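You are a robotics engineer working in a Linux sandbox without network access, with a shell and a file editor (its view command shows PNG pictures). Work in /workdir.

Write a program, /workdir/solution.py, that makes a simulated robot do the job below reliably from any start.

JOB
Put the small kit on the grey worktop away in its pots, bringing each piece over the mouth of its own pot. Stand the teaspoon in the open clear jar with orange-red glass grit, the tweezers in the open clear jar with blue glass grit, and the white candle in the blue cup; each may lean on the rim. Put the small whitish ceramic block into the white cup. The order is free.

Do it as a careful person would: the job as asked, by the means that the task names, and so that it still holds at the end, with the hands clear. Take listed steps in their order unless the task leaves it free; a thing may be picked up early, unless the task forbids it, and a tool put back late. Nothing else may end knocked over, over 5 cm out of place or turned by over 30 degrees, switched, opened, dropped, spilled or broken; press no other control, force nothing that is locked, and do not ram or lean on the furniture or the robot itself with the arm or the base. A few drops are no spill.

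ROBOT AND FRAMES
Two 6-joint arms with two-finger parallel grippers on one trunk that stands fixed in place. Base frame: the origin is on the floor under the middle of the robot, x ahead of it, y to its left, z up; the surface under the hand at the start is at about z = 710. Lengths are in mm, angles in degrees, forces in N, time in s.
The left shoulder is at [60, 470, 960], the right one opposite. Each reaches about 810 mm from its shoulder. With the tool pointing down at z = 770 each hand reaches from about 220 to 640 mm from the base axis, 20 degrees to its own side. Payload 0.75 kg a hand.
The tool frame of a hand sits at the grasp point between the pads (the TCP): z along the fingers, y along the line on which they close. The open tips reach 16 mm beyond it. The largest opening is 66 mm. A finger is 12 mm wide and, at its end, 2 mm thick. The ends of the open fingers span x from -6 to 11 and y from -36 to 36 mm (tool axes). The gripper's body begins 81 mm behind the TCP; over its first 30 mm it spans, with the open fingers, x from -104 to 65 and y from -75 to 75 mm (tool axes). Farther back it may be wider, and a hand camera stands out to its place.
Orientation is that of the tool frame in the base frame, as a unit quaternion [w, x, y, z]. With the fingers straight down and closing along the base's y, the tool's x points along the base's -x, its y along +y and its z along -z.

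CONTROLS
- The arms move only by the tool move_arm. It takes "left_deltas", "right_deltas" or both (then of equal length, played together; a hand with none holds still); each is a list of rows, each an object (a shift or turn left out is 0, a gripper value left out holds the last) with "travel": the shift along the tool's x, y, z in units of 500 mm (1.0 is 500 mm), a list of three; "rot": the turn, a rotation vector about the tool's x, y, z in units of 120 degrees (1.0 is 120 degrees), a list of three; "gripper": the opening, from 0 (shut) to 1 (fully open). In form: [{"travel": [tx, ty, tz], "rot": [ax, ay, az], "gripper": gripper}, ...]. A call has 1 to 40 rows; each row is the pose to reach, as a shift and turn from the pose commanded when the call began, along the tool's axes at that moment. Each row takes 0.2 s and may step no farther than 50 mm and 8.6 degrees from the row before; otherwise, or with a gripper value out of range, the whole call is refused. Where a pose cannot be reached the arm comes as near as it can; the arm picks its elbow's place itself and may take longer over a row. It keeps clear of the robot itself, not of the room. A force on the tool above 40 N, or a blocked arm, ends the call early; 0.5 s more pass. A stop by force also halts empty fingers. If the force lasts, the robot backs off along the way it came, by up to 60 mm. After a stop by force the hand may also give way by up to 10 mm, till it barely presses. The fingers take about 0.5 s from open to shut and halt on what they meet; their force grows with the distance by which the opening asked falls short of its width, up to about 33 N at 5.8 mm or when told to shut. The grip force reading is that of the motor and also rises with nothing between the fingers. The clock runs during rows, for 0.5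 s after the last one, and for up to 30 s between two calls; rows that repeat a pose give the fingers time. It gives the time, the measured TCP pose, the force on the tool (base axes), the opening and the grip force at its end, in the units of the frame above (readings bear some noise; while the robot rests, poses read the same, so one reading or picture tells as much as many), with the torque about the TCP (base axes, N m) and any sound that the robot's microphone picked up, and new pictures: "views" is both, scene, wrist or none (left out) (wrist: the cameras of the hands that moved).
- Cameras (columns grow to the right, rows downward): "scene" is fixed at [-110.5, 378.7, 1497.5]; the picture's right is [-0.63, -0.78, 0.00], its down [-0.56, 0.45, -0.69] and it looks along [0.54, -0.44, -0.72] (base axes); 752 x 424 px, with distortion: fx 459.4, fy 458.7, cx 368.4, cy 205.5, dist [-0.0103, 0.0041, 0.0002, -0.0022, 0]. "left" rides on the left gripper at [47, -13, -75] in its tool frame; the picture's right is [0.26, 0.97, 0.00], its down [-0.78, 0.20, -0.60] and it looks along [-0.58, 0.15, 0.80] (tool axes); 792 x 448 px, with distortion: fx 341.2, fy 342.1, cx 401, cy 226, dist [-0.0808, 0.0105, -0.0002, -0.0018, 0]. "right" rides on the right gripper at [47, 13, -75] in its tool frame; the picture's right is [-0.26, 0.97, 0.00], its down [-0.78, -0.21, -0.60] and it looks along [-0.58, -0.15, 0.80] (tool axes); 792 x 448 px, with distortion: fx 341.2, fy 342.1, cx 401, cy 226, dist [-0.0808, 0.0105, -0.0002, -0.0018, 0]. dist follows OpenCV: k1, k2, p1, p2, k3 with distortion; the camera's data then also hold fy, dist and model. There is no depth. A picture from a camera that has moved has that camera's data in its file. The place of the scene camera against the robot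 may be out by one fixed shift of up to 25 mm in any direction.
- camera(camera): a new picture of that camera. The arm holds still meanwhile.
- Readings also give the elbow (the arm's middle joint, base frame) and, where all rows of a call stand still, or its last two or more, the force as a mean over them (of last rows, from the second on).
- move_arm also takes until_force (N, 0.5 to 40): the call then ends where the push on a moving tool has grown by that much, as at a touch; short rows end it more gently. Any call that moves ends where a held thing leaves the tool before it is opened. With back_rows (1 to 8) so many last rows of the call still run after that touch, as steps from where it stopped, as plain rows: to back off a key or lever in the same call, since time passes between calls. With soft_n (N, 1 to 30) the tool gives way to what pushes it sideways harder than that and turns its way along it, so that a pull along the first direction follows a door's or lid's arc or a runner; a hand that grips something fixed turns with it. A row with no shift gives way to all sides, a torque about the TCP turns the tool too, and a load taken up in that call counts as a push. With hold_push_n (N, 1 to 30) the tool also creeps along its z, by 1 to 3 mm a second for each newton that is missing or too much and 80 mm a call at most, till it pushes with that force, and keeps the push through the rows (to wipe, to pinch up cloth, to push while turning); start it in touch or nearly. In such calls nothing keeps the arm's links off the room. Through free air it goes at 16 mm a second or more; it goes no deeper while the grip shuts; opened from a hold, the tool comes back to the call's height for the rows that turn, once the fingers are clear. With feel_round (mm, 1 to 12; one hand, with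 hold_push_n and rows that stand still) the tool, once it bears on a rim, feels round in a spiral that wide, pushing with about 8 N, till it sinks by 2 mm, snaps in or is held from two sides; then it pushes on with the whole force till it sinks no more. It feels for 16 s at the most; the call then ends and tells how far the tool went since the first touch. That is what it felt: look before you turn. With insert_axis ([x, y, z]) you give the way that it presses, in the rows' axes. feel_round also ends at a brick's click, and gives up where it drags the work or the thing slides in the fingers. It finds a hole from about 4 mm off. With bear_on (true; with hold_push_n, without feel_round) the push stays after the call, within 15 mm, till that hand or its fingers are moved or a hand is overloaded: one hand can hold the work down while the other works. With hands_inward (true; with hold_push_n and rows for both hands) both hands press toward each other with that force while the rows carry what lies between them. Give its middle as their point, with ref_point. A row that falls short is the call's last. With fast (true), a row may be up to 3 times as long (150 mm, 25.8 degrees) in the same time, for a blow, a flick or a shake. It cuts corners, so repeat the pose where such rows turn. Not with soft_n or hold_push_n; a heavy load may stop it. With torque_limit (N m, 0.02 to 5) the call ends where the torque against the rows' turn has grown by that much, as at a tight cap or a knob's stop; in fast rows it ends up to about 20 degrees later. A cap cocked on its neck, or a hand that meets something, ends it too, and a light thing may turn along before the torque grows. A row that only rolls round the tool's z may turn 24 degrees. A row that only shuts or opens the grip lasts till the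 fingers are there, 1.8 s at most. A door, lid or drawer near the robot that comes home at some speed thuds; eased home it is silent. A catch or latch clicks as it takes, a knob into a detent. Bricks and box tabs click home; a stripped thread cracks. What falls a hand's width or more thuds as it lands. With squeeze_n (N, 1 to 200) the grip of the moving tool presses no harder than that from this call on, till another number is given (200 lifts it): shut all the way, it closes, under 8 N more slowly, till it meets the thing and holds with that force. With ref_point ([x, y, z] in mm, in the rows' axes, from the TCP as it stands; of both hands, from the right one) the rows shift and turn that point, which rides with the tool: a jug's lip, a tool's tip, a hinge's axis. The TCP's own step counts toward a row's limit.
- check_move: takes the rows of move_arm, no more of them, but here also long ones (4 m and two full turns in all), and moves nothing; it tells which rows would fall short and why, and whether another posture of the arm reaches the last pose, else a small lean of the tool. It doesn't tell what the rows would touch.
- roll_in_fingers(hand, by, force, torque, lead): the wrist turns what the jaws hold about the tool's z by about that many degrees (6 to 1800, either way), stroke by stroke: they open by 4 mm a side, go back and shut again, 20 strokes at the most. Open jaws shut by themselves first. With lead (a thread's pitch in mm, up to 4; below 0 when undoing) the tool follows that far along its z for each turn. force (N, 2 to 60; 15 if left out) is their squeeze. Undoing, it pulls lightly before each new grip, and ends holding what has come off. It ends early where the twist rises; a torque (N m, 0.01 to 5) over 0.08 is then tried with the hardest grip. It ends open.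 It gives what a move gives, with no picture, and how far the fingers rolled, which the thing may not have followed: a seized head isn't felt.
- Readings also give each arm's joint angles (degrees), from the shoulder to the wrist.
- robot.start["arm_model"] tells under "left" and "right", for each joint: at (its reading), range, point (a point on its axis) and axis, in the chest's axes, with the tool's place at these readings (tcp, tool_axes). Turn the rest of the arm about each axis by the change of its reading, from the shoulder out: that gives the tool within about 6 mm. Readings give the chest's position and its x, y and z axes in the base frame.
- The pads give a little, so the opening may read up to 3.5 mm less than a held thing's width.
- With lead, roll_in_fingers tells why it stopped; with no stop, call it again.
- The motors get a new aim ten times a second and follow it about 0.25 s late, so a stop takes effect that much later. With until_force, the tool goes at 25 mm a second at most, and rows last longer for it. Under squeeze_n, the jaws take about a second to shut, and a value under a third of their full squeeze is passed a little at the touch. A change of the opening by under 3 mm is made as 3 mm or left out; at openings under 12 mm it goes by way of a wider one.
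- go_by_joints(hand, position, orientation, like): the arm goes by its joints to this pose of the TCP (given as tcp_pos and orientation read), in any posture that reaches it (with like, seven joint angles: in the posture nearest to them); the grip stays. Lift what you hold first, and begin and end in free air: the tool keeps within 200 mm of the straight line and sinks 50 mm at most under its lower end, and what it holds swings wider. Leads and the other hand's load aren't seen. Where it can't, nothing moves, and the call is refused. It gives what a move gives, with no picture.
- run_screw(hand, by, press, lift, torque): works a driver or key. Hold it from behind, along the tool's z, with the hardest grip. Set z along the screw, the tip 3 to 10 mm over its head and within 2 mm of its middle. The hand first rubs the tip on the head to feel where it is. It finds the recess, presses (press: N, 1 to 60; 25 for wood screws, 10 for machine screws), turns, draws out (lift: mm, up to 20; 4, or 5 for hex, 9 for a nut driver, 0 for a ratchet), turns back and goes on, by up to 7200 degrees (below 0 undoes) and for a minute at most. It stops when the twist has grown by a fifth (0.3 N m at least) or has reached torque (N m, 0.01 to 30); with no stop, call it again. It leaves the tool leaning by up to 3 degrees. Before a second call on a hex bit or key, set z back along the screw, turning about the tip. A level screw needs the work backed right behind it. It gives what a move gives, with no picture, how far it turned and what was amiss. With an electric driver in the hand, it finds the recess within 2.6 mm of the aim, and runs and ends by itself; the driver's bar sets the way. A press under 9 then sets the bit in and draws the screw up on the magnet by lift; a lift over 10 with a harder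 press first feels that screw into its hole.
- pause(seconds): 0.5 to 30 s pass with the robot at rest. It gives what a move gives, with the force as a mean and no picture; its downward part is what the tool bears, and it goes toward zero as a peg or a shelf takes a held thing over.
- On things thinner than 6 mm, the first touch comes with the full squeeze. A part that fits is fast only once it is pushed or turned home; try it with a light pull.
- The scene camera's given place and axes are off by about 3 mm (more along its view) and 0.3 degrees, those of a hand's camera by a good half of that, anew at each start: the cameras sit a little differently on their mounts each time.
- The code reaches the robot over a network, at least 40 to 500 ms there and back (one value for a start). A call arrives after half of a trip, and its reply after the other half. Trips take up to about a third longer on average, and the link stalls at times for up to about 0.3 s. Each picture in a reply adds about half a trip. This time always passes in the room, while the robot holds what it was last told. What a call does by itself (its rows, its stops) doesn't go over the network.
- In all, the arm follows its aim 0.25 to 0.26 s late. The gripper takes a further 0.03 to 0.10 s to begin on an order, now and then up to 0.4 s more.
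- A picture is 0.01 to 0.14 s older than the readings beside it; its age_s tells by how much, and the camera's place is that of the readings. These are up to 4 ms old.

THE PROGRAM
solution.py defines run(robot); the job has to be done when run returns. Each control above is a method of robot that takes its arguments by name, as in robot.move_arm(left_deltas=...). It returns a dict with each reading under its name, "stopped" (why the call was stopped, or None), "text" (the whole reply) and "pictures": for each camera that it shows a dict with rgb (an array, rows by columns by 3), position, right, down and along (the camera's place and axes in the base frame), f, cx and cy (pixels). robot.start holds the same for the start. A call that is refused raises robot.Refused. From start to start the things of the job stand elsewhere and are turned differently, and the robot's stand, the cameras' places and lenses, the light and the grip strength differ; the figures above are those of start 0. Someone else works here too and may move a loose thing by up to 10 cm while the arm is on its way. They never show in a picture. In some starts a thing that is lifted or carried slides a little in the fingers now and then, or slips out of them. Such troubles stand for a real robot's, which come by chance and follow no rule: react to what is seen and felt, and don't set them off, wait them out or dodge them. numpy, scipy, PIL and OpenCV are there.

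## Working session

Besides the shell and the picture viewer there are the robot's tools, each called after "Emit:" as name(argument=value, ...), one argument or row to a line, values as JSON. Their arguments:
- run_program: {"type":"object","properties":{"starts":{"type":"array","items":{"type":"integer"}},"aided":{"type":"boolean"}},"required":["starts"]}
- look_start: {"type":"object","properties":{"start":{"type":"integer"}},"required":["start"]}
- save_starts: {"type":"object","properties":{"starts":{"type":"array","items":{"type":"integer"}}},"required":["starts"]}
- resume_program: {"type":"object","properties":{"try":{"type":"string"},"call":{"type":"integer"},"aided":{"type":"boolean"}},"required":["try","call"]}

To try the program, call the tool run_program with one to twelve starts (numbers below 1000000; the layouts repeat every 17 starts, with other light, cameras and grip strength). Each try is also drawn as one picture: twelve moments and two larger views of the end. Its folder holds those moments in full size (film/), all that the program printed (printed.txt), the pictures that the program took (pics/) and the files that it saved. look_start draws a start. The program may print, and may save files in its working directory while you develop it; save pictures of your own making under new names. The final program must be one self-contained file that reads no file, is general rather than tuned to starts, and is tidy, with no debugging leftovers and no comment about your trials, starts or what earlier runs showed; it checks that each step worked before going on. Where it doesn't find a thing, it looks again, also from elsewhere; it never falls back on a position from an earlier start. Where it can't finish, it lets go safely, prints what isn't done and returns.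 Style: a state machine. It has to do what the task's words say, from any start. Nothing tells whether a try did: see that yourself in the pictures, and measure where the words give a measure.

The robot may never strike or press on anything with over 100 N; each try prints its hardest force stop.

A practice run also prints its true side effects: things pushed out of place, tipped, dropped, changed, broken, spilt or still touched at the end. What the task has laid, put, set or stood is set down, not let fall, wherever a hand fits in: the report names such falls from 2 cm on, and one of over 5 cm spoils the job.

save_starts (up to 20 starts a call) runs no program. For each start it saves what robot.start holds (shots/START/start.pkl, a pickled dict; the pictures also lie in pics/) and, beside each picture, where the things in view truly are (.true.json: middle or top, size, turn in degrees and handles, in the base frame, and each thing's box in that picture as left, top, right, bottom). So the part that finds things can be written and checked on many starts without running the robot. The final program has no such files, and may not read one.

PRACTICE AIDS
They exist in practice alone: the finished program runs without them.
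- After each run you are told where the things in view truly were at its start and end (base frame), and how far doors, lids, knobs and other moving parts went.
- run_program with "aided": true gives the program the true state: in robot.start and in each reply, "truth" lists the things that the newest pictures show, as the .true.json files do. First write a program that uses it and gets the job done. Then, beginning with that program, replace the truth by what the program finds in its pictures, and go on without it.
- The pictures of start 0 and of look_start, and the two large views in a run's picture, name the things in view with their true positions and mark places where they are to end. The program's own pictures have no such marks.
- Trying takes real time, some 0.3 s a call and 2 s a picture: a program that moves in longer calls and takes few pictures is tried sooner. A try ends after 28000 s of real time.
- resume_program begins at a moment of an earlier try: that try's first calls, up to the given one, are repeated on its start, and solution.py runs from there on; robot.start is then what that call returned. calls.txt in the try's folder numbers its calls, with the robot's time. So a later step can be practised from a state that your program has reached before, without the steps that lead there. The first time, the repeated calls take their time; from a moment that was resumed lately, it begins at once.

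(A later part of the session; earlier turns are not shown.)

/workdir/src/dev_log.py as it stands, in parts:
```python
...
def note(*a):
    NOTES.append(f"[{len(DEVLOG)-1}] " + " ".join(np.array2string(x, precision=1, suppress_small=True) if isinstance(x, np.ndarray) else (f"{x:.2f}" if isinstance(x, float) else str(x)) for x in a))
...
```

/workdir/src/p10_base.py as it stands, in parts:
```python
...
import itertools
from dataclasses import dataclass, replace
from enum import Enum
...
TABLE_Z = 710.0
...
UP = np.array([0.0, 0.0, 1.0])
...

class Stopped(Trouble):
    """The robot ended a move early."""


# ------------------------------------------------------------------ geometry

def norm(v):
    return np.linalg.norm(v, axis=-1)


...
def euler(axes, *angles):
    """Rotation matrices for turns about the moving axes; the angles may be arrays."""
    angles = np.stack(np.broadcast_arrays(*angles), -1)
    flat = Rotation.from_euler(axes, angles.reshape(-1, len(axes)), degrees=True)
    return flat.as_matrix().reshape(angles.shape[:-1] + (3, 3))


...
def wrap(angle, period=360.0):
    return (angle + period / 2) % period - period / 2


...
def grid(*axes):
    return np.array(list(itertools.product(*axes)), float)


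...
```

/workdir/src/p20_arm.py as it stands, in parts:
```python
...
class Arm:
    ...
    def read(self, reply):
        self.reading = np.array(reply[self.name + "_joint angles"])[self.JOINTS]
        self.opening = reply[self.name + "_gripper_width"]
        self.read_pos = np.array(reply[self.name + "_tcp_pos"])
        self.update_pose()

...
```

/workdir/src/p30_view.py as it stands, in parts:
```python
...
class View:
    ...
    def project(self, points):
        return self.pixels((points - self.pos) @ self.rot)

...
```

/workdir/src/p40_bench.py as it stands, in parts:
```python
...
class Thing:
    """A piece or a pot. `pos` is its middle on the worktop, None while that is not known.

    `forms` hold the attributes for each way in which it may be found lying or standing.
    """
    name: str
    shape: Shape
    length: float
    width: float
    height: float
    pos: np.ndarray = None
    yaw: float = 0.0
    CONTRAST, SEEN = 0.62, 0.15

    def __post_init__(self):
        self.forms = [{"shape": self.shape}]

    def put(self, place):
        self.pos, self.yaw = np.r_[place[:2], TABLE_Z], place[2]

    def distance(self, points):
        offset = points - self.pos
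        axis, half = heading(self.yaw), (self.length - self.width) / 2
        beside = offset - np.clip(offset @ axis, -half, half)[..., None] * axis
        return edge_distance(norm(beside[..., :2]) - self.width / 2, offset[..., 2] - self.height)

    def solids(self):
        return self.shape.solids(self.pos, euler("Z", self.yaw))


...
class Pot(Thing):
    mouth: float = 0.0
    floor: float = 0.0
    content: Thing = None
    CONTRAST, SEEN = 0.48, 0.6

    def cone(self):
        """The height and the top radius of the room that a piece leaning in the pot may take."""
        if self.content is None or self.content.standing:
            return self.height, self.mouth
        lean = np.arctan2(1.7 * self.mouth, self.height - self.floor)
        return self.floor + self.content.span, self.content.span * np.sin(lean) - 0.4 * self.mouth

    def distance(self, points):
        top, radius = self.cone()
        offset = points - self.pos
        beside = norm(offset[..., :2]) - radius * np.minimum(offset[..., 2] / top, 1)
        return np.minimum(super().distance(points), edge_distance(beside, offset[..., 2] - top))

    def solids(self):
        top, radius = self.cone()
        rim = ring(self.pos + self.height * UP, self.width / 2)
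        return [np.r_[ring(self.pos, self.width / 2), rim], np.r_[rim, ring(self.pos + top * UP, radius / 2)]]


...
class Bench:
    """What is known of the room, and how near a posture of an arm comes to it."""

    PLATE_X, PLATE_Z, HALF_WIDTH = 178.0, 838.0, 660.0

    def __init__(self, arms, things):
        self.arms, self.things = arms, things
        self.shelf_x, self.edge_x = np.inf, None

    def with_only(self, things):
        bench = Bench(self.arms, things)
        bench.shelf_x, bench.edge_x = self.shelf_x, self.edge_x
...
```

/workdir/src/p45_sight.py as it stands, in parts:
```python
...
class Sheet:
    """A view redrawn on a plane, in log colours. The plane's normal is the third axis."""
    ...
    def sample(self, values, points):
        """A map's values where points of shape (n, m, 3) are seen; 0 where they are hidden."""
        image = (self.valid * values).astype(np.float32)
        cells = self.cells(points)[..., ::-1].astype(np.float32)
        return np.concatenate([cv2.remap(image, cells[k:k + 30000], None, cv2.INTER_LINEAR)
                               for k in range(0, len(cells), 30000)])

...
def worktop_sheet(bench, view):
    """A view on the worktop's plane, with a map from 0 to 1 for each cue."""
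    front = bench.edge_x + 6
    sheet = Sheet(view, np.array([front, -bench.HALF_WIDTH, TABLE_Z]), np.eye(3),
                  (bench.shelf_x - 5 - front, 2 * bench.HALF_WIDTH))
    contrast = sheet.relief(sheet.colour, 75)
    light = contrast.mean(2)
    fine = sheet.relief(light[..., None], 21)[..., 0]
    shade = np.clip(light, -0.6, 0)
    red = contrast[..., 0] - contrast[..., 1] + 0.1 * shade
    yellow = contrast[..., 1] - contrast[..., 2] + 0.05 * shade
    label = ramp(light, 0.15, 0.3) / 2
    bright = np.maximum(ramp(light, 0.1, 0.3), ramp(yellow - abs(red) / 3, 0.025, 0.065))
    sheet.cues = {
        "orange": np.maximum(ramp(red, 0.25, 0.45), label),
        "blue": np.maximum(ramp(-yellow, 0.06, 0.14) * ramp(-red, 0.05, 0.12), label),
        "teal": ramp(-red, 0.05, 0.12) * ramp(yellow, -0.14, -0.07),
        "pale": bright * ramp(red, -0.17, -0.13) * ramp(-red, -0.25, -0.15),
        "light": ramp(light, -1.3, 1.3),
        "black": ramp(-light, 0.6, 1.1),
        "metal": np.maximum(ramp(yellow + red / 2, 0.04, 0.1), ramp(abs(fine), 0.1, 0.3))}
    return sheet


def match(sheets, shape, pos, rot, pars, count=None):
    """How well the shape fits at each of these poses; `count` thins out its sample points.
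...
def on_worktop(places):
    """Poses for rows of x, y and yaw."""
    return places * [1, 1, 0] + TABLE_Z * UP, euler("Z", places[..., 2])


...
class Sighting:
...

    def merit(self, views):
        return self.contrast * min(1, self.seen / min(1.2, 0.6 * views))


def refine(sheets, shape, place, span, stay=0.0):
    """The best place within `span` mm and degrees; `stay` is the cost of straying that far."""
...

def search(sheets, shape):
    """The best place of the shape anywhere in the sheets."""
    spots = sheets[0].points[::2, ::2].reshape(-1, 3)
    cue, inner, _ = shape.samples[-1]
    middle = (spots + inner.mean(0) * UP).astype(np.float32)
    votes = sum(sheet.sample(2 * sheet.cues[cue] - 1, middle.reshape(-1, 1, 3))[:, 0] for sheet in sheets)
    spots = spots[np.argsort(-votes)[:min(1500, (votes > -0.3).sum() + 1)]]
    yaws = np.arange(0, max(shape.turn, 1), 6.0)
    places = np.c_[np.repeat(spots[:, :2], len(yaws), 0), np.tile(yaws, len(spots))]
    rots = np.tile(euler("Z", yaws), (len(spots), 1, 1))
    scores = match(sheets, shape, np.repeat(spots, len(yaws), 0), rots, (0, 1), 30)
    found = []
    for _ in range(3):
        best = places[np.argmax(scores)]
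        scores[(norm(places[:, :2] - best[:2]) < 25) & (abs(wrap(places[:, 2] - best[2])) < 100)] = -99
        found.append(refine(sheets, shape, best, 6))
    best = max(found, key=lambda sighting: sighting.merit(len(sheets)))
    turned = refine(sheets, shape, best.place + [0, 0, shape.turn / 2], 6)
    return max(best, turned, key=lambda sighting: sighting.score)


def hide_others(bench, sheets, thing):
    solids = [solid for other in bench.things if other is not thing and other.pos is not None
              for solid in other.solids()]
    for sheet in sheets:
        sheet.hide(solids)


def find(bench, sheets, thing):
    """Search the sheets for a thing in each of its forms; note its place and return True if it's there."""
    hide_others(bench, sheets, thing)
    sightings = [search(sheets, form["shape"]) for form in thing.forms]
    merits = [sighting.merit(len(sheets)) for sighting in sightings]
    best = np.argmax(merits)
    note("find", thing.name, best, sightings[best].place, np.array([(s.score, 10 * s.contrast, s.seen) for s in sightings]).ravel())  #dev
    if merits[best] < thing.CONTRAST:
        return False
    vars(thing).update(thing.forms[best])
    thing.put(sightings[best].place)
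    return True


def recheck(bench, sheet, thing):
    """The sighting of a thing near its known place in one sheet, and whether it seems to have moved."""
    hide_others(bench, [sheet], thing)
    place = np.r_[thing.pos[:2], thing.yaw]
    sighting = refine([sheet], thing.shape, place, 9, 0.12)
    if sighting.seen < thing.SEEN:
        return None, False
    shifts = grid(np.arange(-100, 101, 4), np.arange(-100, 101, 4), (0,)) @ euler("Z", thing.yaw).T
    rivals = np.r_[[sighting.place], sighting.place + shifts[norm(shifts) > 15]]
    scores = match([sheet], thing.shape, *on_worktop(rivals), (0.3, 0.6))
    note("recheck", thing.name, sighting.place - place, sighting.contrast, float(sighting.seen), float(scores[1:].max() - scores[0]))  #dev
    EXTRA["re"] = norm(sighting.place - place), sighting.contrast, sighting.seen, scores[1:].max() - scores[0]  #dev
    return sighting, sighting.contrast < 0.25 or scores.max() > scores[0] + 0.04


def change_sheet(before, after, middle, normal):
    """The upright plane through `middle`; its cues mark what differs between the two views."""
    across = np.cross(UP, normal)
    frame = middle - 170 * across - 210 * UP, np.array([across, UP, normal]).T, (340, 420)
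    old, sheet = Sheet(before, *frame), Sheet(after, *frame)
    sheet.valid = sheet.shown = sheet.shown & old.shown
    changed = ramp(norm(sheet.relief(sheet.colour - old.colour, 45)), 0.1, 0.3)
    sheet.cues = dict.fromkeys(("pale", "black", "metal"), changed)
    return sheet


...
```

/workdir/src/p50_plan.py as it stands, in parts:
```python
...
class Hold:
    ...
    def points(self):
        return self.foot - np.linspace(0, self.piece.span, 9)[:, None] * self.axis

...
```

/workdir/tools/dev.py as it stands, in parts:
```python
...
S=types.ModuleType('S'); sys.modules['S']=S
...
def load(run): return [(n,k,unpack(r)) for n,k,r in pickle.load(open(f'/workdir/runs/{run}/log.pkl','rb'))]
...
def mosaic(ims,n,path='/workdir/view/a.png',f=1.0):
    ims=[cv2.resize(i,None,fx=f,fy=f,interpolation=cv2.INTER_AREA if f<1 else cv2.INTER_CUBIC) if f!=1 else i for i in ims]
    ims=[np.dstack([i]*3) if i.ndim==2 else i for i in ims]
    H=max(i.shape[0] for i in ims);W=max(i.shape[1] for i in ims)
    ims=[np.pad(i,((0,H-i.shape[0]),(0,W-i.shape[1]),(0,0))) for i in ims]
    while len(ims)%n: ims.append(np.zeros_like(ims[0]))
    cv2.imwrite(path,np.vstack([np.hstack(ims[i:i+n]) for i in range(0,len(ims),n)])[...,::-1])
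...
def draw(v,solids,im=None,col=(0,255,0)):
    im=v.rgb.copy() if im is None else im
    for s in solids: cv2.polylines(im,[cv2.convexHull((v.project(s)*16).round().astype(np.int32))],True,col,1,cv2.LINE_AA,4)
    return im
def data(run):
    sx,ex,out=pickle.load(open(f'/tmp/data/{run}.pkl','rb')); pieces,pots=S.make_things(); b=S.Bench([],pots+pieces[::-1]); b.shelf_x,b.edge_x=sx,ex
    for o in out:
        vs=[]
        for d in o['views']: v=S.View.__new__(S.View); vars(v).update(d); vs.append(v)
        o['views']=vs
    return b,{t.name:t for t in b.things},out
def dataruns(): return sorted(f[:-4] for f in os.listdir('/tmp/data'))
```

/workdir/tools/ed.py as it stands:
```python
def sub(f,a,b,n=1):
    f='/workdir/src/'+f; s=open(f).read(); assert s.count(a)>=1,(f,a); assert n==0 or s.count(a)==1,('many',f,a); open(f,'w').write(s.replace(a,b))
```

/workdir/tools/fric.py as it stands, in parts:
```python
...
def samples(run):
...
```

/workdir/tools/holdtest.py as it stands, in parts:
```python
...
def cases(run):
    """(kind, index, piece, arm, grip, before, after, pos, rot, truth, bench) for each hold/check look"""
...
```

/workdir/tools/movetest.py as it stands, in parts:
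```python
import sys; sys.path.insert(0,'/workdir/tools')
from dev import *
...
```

```bash
cd /workdir && export OMP_NUM_THREADS=1; cat > /tmp/e.py <<'E'
import sys; sys.path.insert(0,'/workdir/tools')
from ed import sub
sub('p45_sight.py','rots, (0, 1), 30)','rots, (0, 0), 30)')
E
python3 /tmp/e.py
cat > tools/findtest.py <<'E'
"""global search on every stored sweep"""
import sys,time,copy; sys.path.insert(0,'/workdir/tools')
from dev import *
for run in (sys.argv[1:] or dataruns()):
    b,T,out=data(run)
    for o in [o for o in out if o['kind']=='sweep'][:2]:
        t0=time.time(); sh=[S.worktop_sheet(b,v) for v in o['views']]; N=[]; S.note=lambda *a:N.append(a); L=[]
        for t in b.things: t.pos=None
        for t in b.things:
            ok=S.find(b,sh,t); tr=o['T'].get(t.name); p=N[-1][3]; s=N[-1][4].reshape(-1,3)[N[-1][2]]
            on=tr is not None and (tr[3]<722 or isinstance(t,S.Pot) or t.name=='block' and tr[3]<737)
            if ok and on:
                ey=S.wrap(p[2]-tr[2],t.shape.turn) if t.shape.turn else 0; e=np.hypot(*(p[:2]-tr[:2]))
                L.append(f'{t.name[-9:]} {e:.0f}/{ey:.0f} c{s[1]:.1f}'+(' !!!!' if e>12 or abs(ey)>5 else ''))
            else: L.append(f'{t.name[-9:]} '+('absent' if not on else 'MISSED')+f' c{s[1]:.1f} s{s[2]:.1f}'+(' GHOST!!!!' if ok else ''))
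        if run.startswith('008'):
            for t in b.things[4:]:
                c=copy.copy(t)
                if S.find(b,sh,c): L.append('GHOST '+t.name)
        print(run,o['i'],' | '.join(L),round(time.time()-t0),flush=True)
E
(python3 tools/findtest.py 008_start2 008_start9 008_start11 008_start14 008_start15 008_start16 008_start24 > /tmp/f1.txt 2>&1 &); python3 tools/findtest.py 009_start0 009_start1 010_start0 010_start1 011_start3 011_start4 011_start5 > /tmp/f2.txt 2>&1; sleep 20; cat /tmp/f1.txt /tmp/f2.txt
```

```text
008_start2 98 -red grit 5/0 c8.6 | blue grit 5/0 c9.3 | blue cup 5/0 c9.4 | white cup 5/0 c8.5 | candle 3/0 c9.2 | block 6/2 c8.1 | teaspoon 6/1 c7.9 | tweezers 4/0 c8.8 37
008_start9 98 -red grit 10/0 c6.4 | blue grit 10/0 c6.8 | blue cup 9/0 c9.3 | white cup 12/0 c7.7 !!!! | candle 11/0 c9.4 | block 11/1 c9.1 | teaspoon 12/0 c8.6 !!!! | tweezers 9/1 c7.9 38
008_start11 98 -red grit 3/0 c9.1 | blue grit 3/0 c7.3 | blue cup 4/0 c8.7 | white cup 4/0 c9.4 | candle 5/-0 c9.4 | block 1/1 c9.3 | teaspoon 4/-0 c8.2 | tweezers 6/-1 c8.7 34
008_start14 98 -red grit 8/0 c6.3 | blue grit 6/0 c7.9 | blue cup 6/0 c8.7 | white cup 9/0 c8.6 | candle 4/1 c9.5 | block 7/0 c9.4 | teaspoon 8/1 c8.5 | tweezers 46/-176 c8.6 !!!! | GHOST tweezers 34
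008_start15 98 -red grit 4/0 c6.6 | blue grit 4/0 c7.3 | blue cup 7/0 c9.2 | white cup 3/0 c9.0 | candle 5/0 c9.4 | block 3/-2 c9.2 | teaspoon 3/1 c8.7 | tweezers 4/1 c8.0 33
008_start16 98 -red grit 3/0 c8.2 | blue grit 3/0 c6.6 | blue cup 4/0 c9.3 | white cup 5/0 c8.0 | candle 2/-0 c9.6 | block 5/2 c9.1 | teaspoon 3/1 c8.1 | tweezers 4/0 c8.5 | GHOST block 33
008_start24 98 -red grit 2/0 c7.1 | blue grit 4/0 c8.2 | blue cup 7/0 c9.4 | white cup 1/0 c7.7 | candle 4/1 c9.4 | block 3/-0 c8.6 | teaspoon 4/-0 c8.2 | tweezers 5/1 c8.7 34
009_start0 98 -red grit 6/0 c7.2 | blue grit 5/0 c9.8 | blue cup 6/0 c8.9 | white cup 4/0 c9.5 | candle 4/1 c9.2 | block 4/3 c8.9 | teaspoon 3/1 c8.7 | tweezers 4/1 c8.7 20
009_start0 148 -red grit 6/0 c7.2 | blue grit 5/0 c9.8 | blue cup 6/0 c8.8 | white cup 5/0 c9.5 | candle 4/1 c9.1 | block 4/1 c9.0 | teaspoon 2/0 c8.6 | tweezers 4/1 c8.6 19
009_start1 98 -red grit 3/0 c9.1 | blue grit 2/0 c9.5 | blue cup 1/0 c9.5 | white cup 4/0 c8.8 | candle 2/1 c9.2 | block 2/-6 c9.6 !!!! | teaspoon 4/2 c8.1 | tweezers 1/1 c8.8 20
010_start0 98 -red grit 5/0 c7.0 | blue grit 5/0 c9.7 | blue cup 6/0 c8.7 | white cup 4/0 c9.6 | candle 4/1 c9.2 | block 5/1 c8.8 | teaspoon 3/1 c8.6 | tweezers 4/1 c8.7 20
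010_start0 140 -red grit 5/0 c7.1 | blue grit 5/0 c9.6 | blue cup 6/0 c8.7 | white cup 5/0 c9.6 | candle 4/1 c9.2 | block 4/2 c8.7 | teaspoon 2/0 c8.6 | tweezers 4/0 c8.4 19
010_start1 98 -red grit 4/0 c8.9 | blue grit 3/0 c9.5 | blue cup 3/0 c9.5 | white cup 6/0 c8.7 | candle 4/1 c9.3 | block 4/-4 c9.6 | teaspoon 5/1 c8.3 | tweezers 3/1 c8.8 18
010_start1 137 -red grit 4/0 c8.9 | blue grit 3/0 c9.5 | blue cup 2/0 c9.4 | white cup 5/0 c8.4 | candle 3/1 c9.4 | block 4/-3 c9.6 | teaspoon 5/0 c8.3 | tweezers 3/1 c8.8 18
011_start3 98 -red grit 2/0 c9.1 | blue grit 4/0 c8.4 | blue cup 2/0 c9.0 | white cup 3/0 c7.7 | candle 3/0 c9.5 | block 4/-0 c9.4 | teaspoon 2/1 c7.9 | tweezers 2/1 c8.6 18
011_start3 185 -red grit 2/0 c9.1 | blue grit 4/0 c8.4 | blue cup 3/0 c8.8 | white cup 2/0 c7.7 | candle 2/0 c9.5 | block 5/2 c9.6 | teaspoon 4/-2 c7.7 | tweezers absent c-0.2 s0.0 17
011_start4 98 -red grit 5/0 c6.5 | blue grit 6/0 c9.1 | blue cup 4/0 c9.5 | white cup 7/0 c8.0 | candle 5/0 c9.4 | block 4/-1 c9.5 | teaspoon 5/1 c7.5 | tweezers 4/1 c8.3 17
011_start4 346 -red grit 5/0 c5.8 | blue grit 6/0 c8.8 | blue cup 4/0 c9.5 | white cup 7/0 c7.6 | candle 5/0 c9.3 | block 4/-1 c9.4 | teaspoon absent c1.2 s0.1 | tweezers absent c5.2 s0.4 18
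011_start5 98 -red grit 8/0 c7.2 | blue grit 8/0 c7.6 | blue cup 7/0 c9.5 | white cup 7/0 c8.1 | candle 10/-0 c9.3 | block 1/-0 c8.4 | teaspoon 6/0 c8.4 | tweezers 6/0 c8.5 18
011_start5 239 -red grit 8/0 c6.3 | blue grit 7/0 c6.9 | blue cup 7/0 c9.5 | white cup 8/0 c8.4 | candle 9/-0 c9.2 | block 2/-4 c9.2 | teaspoon absent c6.7 s1.3 GHOST!!!! | tweezers absent c-0.7 s0.0 18
```

```bash
cd /workdir && export OMP_NUM_THREADS=1; cat > /tmp/g.py <<'E'
import sys,time,copy; sys.path.insert(0,'/workdir/tools')
from dev import *
ims=[]
def crop(vs,solids,pos,n=2):
    d=[(np.linalg.norm(v.project(pos[None])[0]-[400,180])+1000*(v.free[int(np.clip(v.project(pos[None])[0][1],0,447)),int(np.clip(v.project(pos[None])[0][0],0,791))]==0),k) for k,v in enumerate(vs)]
    for _,k in sorted(d)[:n]:
        v=vs[k]; im=draw(v,solids); u=v.project(pos[None])[0].astype(int)
        im=np.pad(im,((200,200),(200,200),(0,0))); u=np.clip(u,0,[791,447])+200
        ims.append(im[u[1]-90:u[1]+90,u[0]-110:u[0]+110])
for run,i,name,second in [('008_start14',98,'tweezers',0),('008_start16',98,'block',1),('011_start5',239,'teaspoon',0)]:
    b,T,out=data(run); o=[o for o in out if o['i']==i][0]; sh=[S.worktop_sheet(b,v) for v in o['views']]
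    for n,t in T.items():
        if n in o['T'] and (n!=name or second) and o['T'][n][3]<780 and (o['T'][n][3]<740 or isinstance(t,S.Pot)): t.put(o['T'][n][:3])
    c=copy.copy(T[name]); S.note=lambda *a:print(a)
    R=S.refine; S.refine=lambda *a:(lambda s:(print('   ',s),s)[1])(R(*a))
    S.find(b,sh,c); S.refine=R
    if c.pos is not None: crop(o['views'],c.solids(),c.pos)
mosaic(ims,2,f=2)
E
python3 /tmp/g.py
```

```text
    Sighting(place=array([525.1, 195. , 354.5]), score=np.float64(0.6763414470020865), contrast=np.float64(0.8277836264512639), seen=np.float32(4.4885497))
    Sighting(place=array([563.7, 193.2, 178.9]), score=np.float64(0.06192572666790153), contrast=np.float64(0.8705364499565204), seen=np.float32(3.069316))
    Sighting(place=array([542.1, 195. , 354. ]), score=np.float64(-0.7864261676297813), contrast=np.float64(0.5762064871884687), seen=np.float32(3.6964293))
    Sighting(place=array([553.9, 193.5, 357.5]), score=np.float64(-1.4461607737619369), contrast=np.float64(0.49807838892100087), seen=np.float32(3.5650172))
('find', 'tweezers', np.int64(0), array([563.7, 193.2, 178.9]), array([0.1, 8.7, 3.1]))
    Sighting(place=array([ 556.1, -595.3,   20.3]), score=np.float64(0.22927114740014076), contrast=np.float64(0.5312700499047847), seen=np.float32(1.6884766))
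    Sighting(place=array([ 394.9, -161. ,   58.1]), score=np.float64(0.3155860143888276), contrast=np.float64(0.03147138435048398), seen=np.float32(0.2512207))
    Sighting(place=array([396.8, -43.3,  64.7]), score=np.float64(0.533880106804645), contrast=np.float64(-0.001832606241703943), seen=np.float32(0.047851562))
    Sighting(place=array([ 556.9, -593.2,   75. ]), score=np.float64(0.1669857343658805), contrast=np.float64(0.4297882288949583), seen=np.float32(1.6655273))
    Sighting(place=array([ 572.1, -619.3,  106.9]), score=np.float64(0.19484092062339187), contrast=np.float64(0.753631411187265), seen=np.float32(2.1290588))
    Sighting(place=array([ 581.1, -610.1,    7.2]), score=np.float64(0.22918675979599357), contrast=np.float64(0.4710611708153489), seen=np.float32(1.5649414))
    Sighting(place=array([425.8,  70. ,  71.2]), score=np.float64(0.2843020878935931), contrast=np.float64(-0.00011727668132431846), seen=np.float32(0.13749695))
    Sighting(place=array([ 581.1, -613.9,  201.4]), score=np.float64(0.12991188850719482), contrast=np.float64(0.6010947630416487), seen=np.float32(1.4262085))
('find', 'block', np.int64(1), array([ 572.1, -619.3,  106.9]), array([0.2, 5.3, 1.7, 0.2, 7.5, 2.1]))
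    Sighting(place=array([314.8, 270.7,   3.1]), score=np.float64(-0.6939935922756323), contrast=np.float64(0.5902169418090387), seen=np.float32(2.022137))
    Sighting(place=array([332.6, 263.9,  -1.5]), score=np.float64(-2.8348301002262954), contrast=np.float64(0.3702844757195591), seen=np.float32(4.8466845))
    Sighting(place=array([275.6, 270.7, 359.5]), score=np.float64(-0.544579191459134), contrast=np.float64(0.3881825811720396), seen=np.float32(0.70897126))
    Sighting(place=array([312. , 280.2, 188.5]), score=np.float64(-0.2287767870276498), contrast=np.float64(0.5873167295375117), seen=np.float32(0.75779504))
('find', 'teaspoon', np.int64(0), array([312. , 280.2, 188.5]), array([-0.2,  5.9,  0.8]))
```

View /workdir/view/a.png

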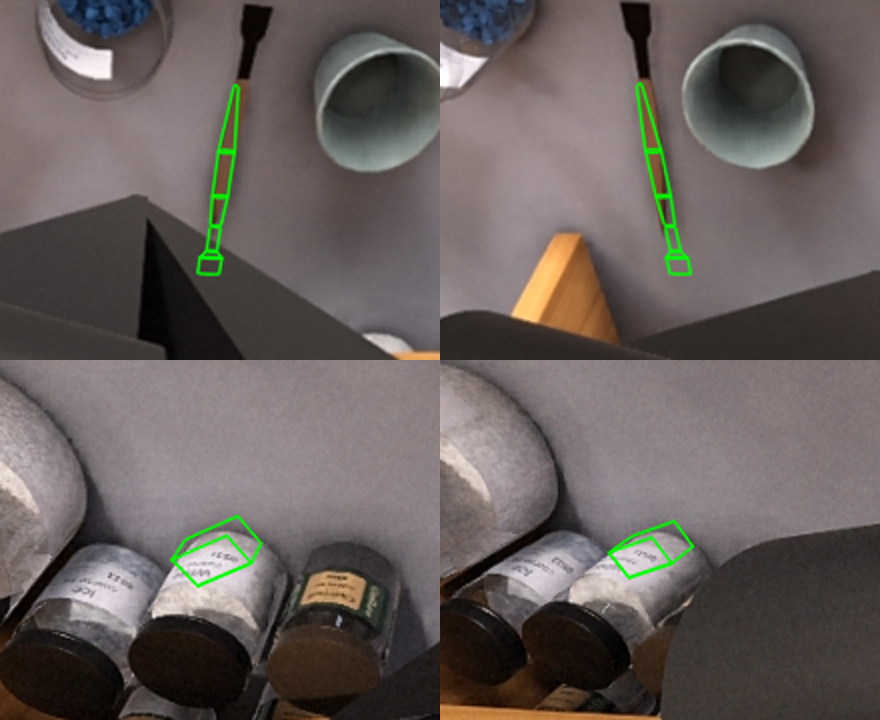

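```bash
cd /workdir && export OMP_NUM_THREADS=1; cat > /tmp/g2.py <<'E'
import sys; sys.path.insert(0,'/workdir/tools')
from dev import *
for run in ['008_start16','008_start2','011_start3','011_start5','010_start0']:
    log=pickle.load(open(f'/workdir/runs/{run}/log.pkl','rb')); L={}
    for n,k,r in log[:100]:
        for t in r.get('truth') or []:
            c=t.get('centre',t.get('top')); L[(t['name'],round(c[0]/20),round(c[1]/20))]=t
    cx=[t['centre'][0] for t in L.values() if t['name']=='spare candle'][0]
    print(run,'shelf',cx+297)
    for t in L.values():
        c=t.get('centre',t.get('top'))
        if c[2]<860 and (abs(c[1])>430 or c[0]>cx+280): print('   ',t['name'],c,t.get('size'))
E
python3 /tmp/g2.py | head -70
```

```text
008_start16 shelf 600.0
    jar lid [624.0, -530.0, 819.0] [74.0, 74.0, 14.0]
008_start2 shelf 650.0
011_start3 shelf 650.0
    jar lid [674.0, -530.0, 819.0] [74.0, 74.0, 14.0]
    jar lid [785.0, -204.0, 821.0] [97.0, 97.0, 14.0]
011_start5 shelf 600.0
010_start0 shelf 650.0
```

```bash
cd /workdir && export OMP_NUM_THREADS=1; cp -r src /tmp/src_bak3; cat > /tmp/e.py <<'E'
import sys,re; sys.path.insert(0,'/workdir/tools')
from ed import sub
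f='/workdir/src/p45_sight.py'; s=open(f).read()
a=s.index('def search(sheets'); b=s.index('def hide_others')
s=s[:a]+'''def search(sheets, shape):
    """The best few places of the shape anywhere in the sheets, each also turned end for end."""
    spots = sheets[0].points[::2, ::2].reshape(-1, 3)
    cue, inner, _ = shape.samples[-1]
    middle = (spots + inner.mean(0) * UP).astype(np.float32)
    votes = sum(sheet.sample(2 * sheet.cues[cue] - 1, middle.reshape(-1, 1, 3))[:, 0] for sheet in sheets)
    spots = spots[np.argsort(-votes)[:min(1500, (votes > -0.3).sum() + 1)]]
    yaws = np.arange(0, max(shape.turn, 1), 6.0)
    places = np.c_[np.repeat(spots[:, :2], len(yaws), 0), np.tile(yaws, len(spots))]
    rots = np.tile(euler("Z", yaws), (len(spots), 1, 1))
    scores = match(sheets, shape, np.repeat(spots, len(yaws), 0), rots, (0, 0), 30)
    found = []
    for _ in range(3):
        best = places[np.argmax(scores)]
        scores[(norm(places[:, :2] - best[:2]) < 25) & (abs(wrap(places[:, 2] - best[2])) < 100)] = -99
        found.append(refine(sheets, shape, best, 6))
        if shape.turn and found[-1].contrast > 0.4:
            found.append(refine(sheets, shape, found[-1].place + [0, 0, shape.turn / 2], 6))
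    return found


'''+s[b:]
a=s.index('def find(bench'); b=s.index('def change_sheet')
s=s[:a]+'''def find(bench, sheets, thing):
    """Search the sheets for a thing in each of its forms; note its place and return True if it's there."""
    hide_others(bench, sheets, thing)
    needed = min(1.5, 0.6 * len(sheets))
    found = [(sighting, form) for form in thing.forms for sighting in search(sheets, form["shape"])
             if sighting.contrast * min(1, sighting.seen / needed) > thing.CONTRAST]
    if not found:
        note("lost", thing.name)  #dev
        return False
    best, form = max(found, key=lambda pair: pair[0].score / pair[0].seen)
    note("find", thing.name, [f is form for f in thing.forms].index(True), best.place, np.array([best.score, 10 * best.contrast, best.seen]))  #dev
    vars(thing).update(form)
    thing.put(best.place)
    return True


def recheck(bench, sheet, thing, stage):
    """The sighting of a thing near its known place, None if too little of it shows in the sheet.

    Raises Moved if it is faint there or fits better nearby. So that a misleading view can't hold
    up the job, a doubt of that size is excused at the same stage while the thing stays put.
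    """
    hide_others(bench, [sheet], thing)
    place = np.r_[thing.pos[:2], thing.yaw]
    sighting = refine([sheet], thing.shape, place, 9, 0.12)
    if sighting.seen < thing.SEEN:
        return None
    shifts = grid(np.arange(-100, 101, 4), np.arange(-100, 101, 4), (0,)) @ euler("Z", thing.yaw).T
    rivals = np.r_[[sighting.place], sighting.place + shifts[norm(shifts) > 15]]
    scores = match([sheet], thing.shape, *on_worktop(rivals), (0.3, 0.6))
    doubt = max(thing.FAINT - sighting.contrast, scores[1:].max() - scores[0] - thing.RIVAL)
    note("recheck", thing.name, stage, sighting.place - place, sighting.contrast, float(sighting.seen), float(scores[1:].max() - scores[0]), "DOUBT" * int(doubt > 0))  #dev
    if doubt > thing.excused.get(stage, 0):
        thing.excused[stage] = doubt + 0.05
        raise Moved(f"the {thing.name} is not where it was")
    return sighting


'''+s[b:]
s=s.replace('''
    def merit(self, views):
        return self.contrast * min(1, self.seen / min(1.2, 0.6 * views))
''','')
open(f,'w').write(s)
sub('p45_sight.py','''    sheet = Sheet(view, np.array([front, -bench.HALF_WIDTH, TABLE_Z]), np.eye(3),
                  (bench.shelf_x - 5 - front, 2 * bench.HALF_WIDTH))''','''    sheet = Sheet(view, np.array([front, -bench.HALF_CLEAR, TABLE_Z]), np.eye(3),
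                  (bench.shelf_x - 5 - front, 2 * bench.HALF_CLEAR))''')
sub('p40_bench.py','PLATE_X, PLATE_Z, HALF_WIDTH = 178.0, 838.0, 660.0','PLATE_X, PLATE_Z, HALF_WIDTH, HALF_CLEAR = 178.0, 838.0, 660.0, 600.0')
sub('p10_base.py','''class Stopped(Trouble):
    """The robot ended a move early."""
''','''class Stopped(Trouble):
    """The robot ended a move early."""


class Moved(Trouble):
    """A thing is not seen where it was."""
''')
sub('p10_base.py','from dataclasses import dataclass, replace','from dataclasses import dataclass')
sub('p40_bench.py','''    CONTRAST, SEEN = 0.62, 0.15

    def __post_init__(self):
        self.forms = [{"shape": self.shape}]

    def put(self, place):
''','''    CONTRAST, SEEN, FAINT, RIVAL = 0.62, 0.15, 0.25, 0.04

    def __post_init__(self):
        self.forms, self.excused = [{"shape": self.shape}], {}

    def put(self, place):
        if self.pos is None or norm(self.pos[:2] - place[:2]) > 14:
            self.excused = {}
''')
sub('p40_bench.py','CONTRAST, SEEN = 0.48, 0.6','CONTRAST, SEEN, FAINT, RIVAL = 0.48, 0.6, 0.2, 0.28')
E
python3 /tmp/e.py
sed -i 's/ok=S.find(b,sh,t); tr=o\[.T.\].get(t.name); p=N\[-1\]\[3\]; s=N\[-1\]\[4\].reshape(-1,3)\[N\[-1\]\[2\]\]/ok=S.find(b,sh,t); tr=o["T"].get(t.name); p,s=N[-1][3:5] if ok else (0,[0,0,0])/' tools/findtest.py
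(python3 tools/findtest.py 008_start2 008_start9 008_start11 008_start14 008_start15 008_start16 008_start24 > /tmp/f1.txt 2>&1 &)
cat > /tmp/h.py <<'E'
import sys; sys.path.insert(0,'/workdir/tools')
from holdtest import *
import re,holdtest
C=[]
for run in ['010_start0','010_start1','011_start3','011_start4','011_start5']:
    for c in cases(run):
        if c.truth is None or c.piece.name=='block' and c.kind=='hold': continue
        f=lambda v:{k:getattr(v,k) for k in('rgb','free','pos','rot','focal','centre','dist','i')}
        C.append(dict(kind=c.kind,i=c.i,name=c.piece.name,grip=c.grip,before=f(c.before),after=f(c.after),pos=c.pos,rot=c.rot,truth=c.truth,run=run,pot=c.piece.pot.pos.copy()))
pickle.dump(C,open('/tmp/hold.pkl','wb')); print(len(C)); print(C[0]['truth'])
E
python3 /tmp/h.py
```

```text
62
{'name': 'tweezers', 'centre': [532.0, 118.0, 928.0], 'size': [159.0, 18.0, 2.0], 'yaw': 65.0, 'tilt': 89, 'foot_top_z': [848.0, 1007.0]}
```

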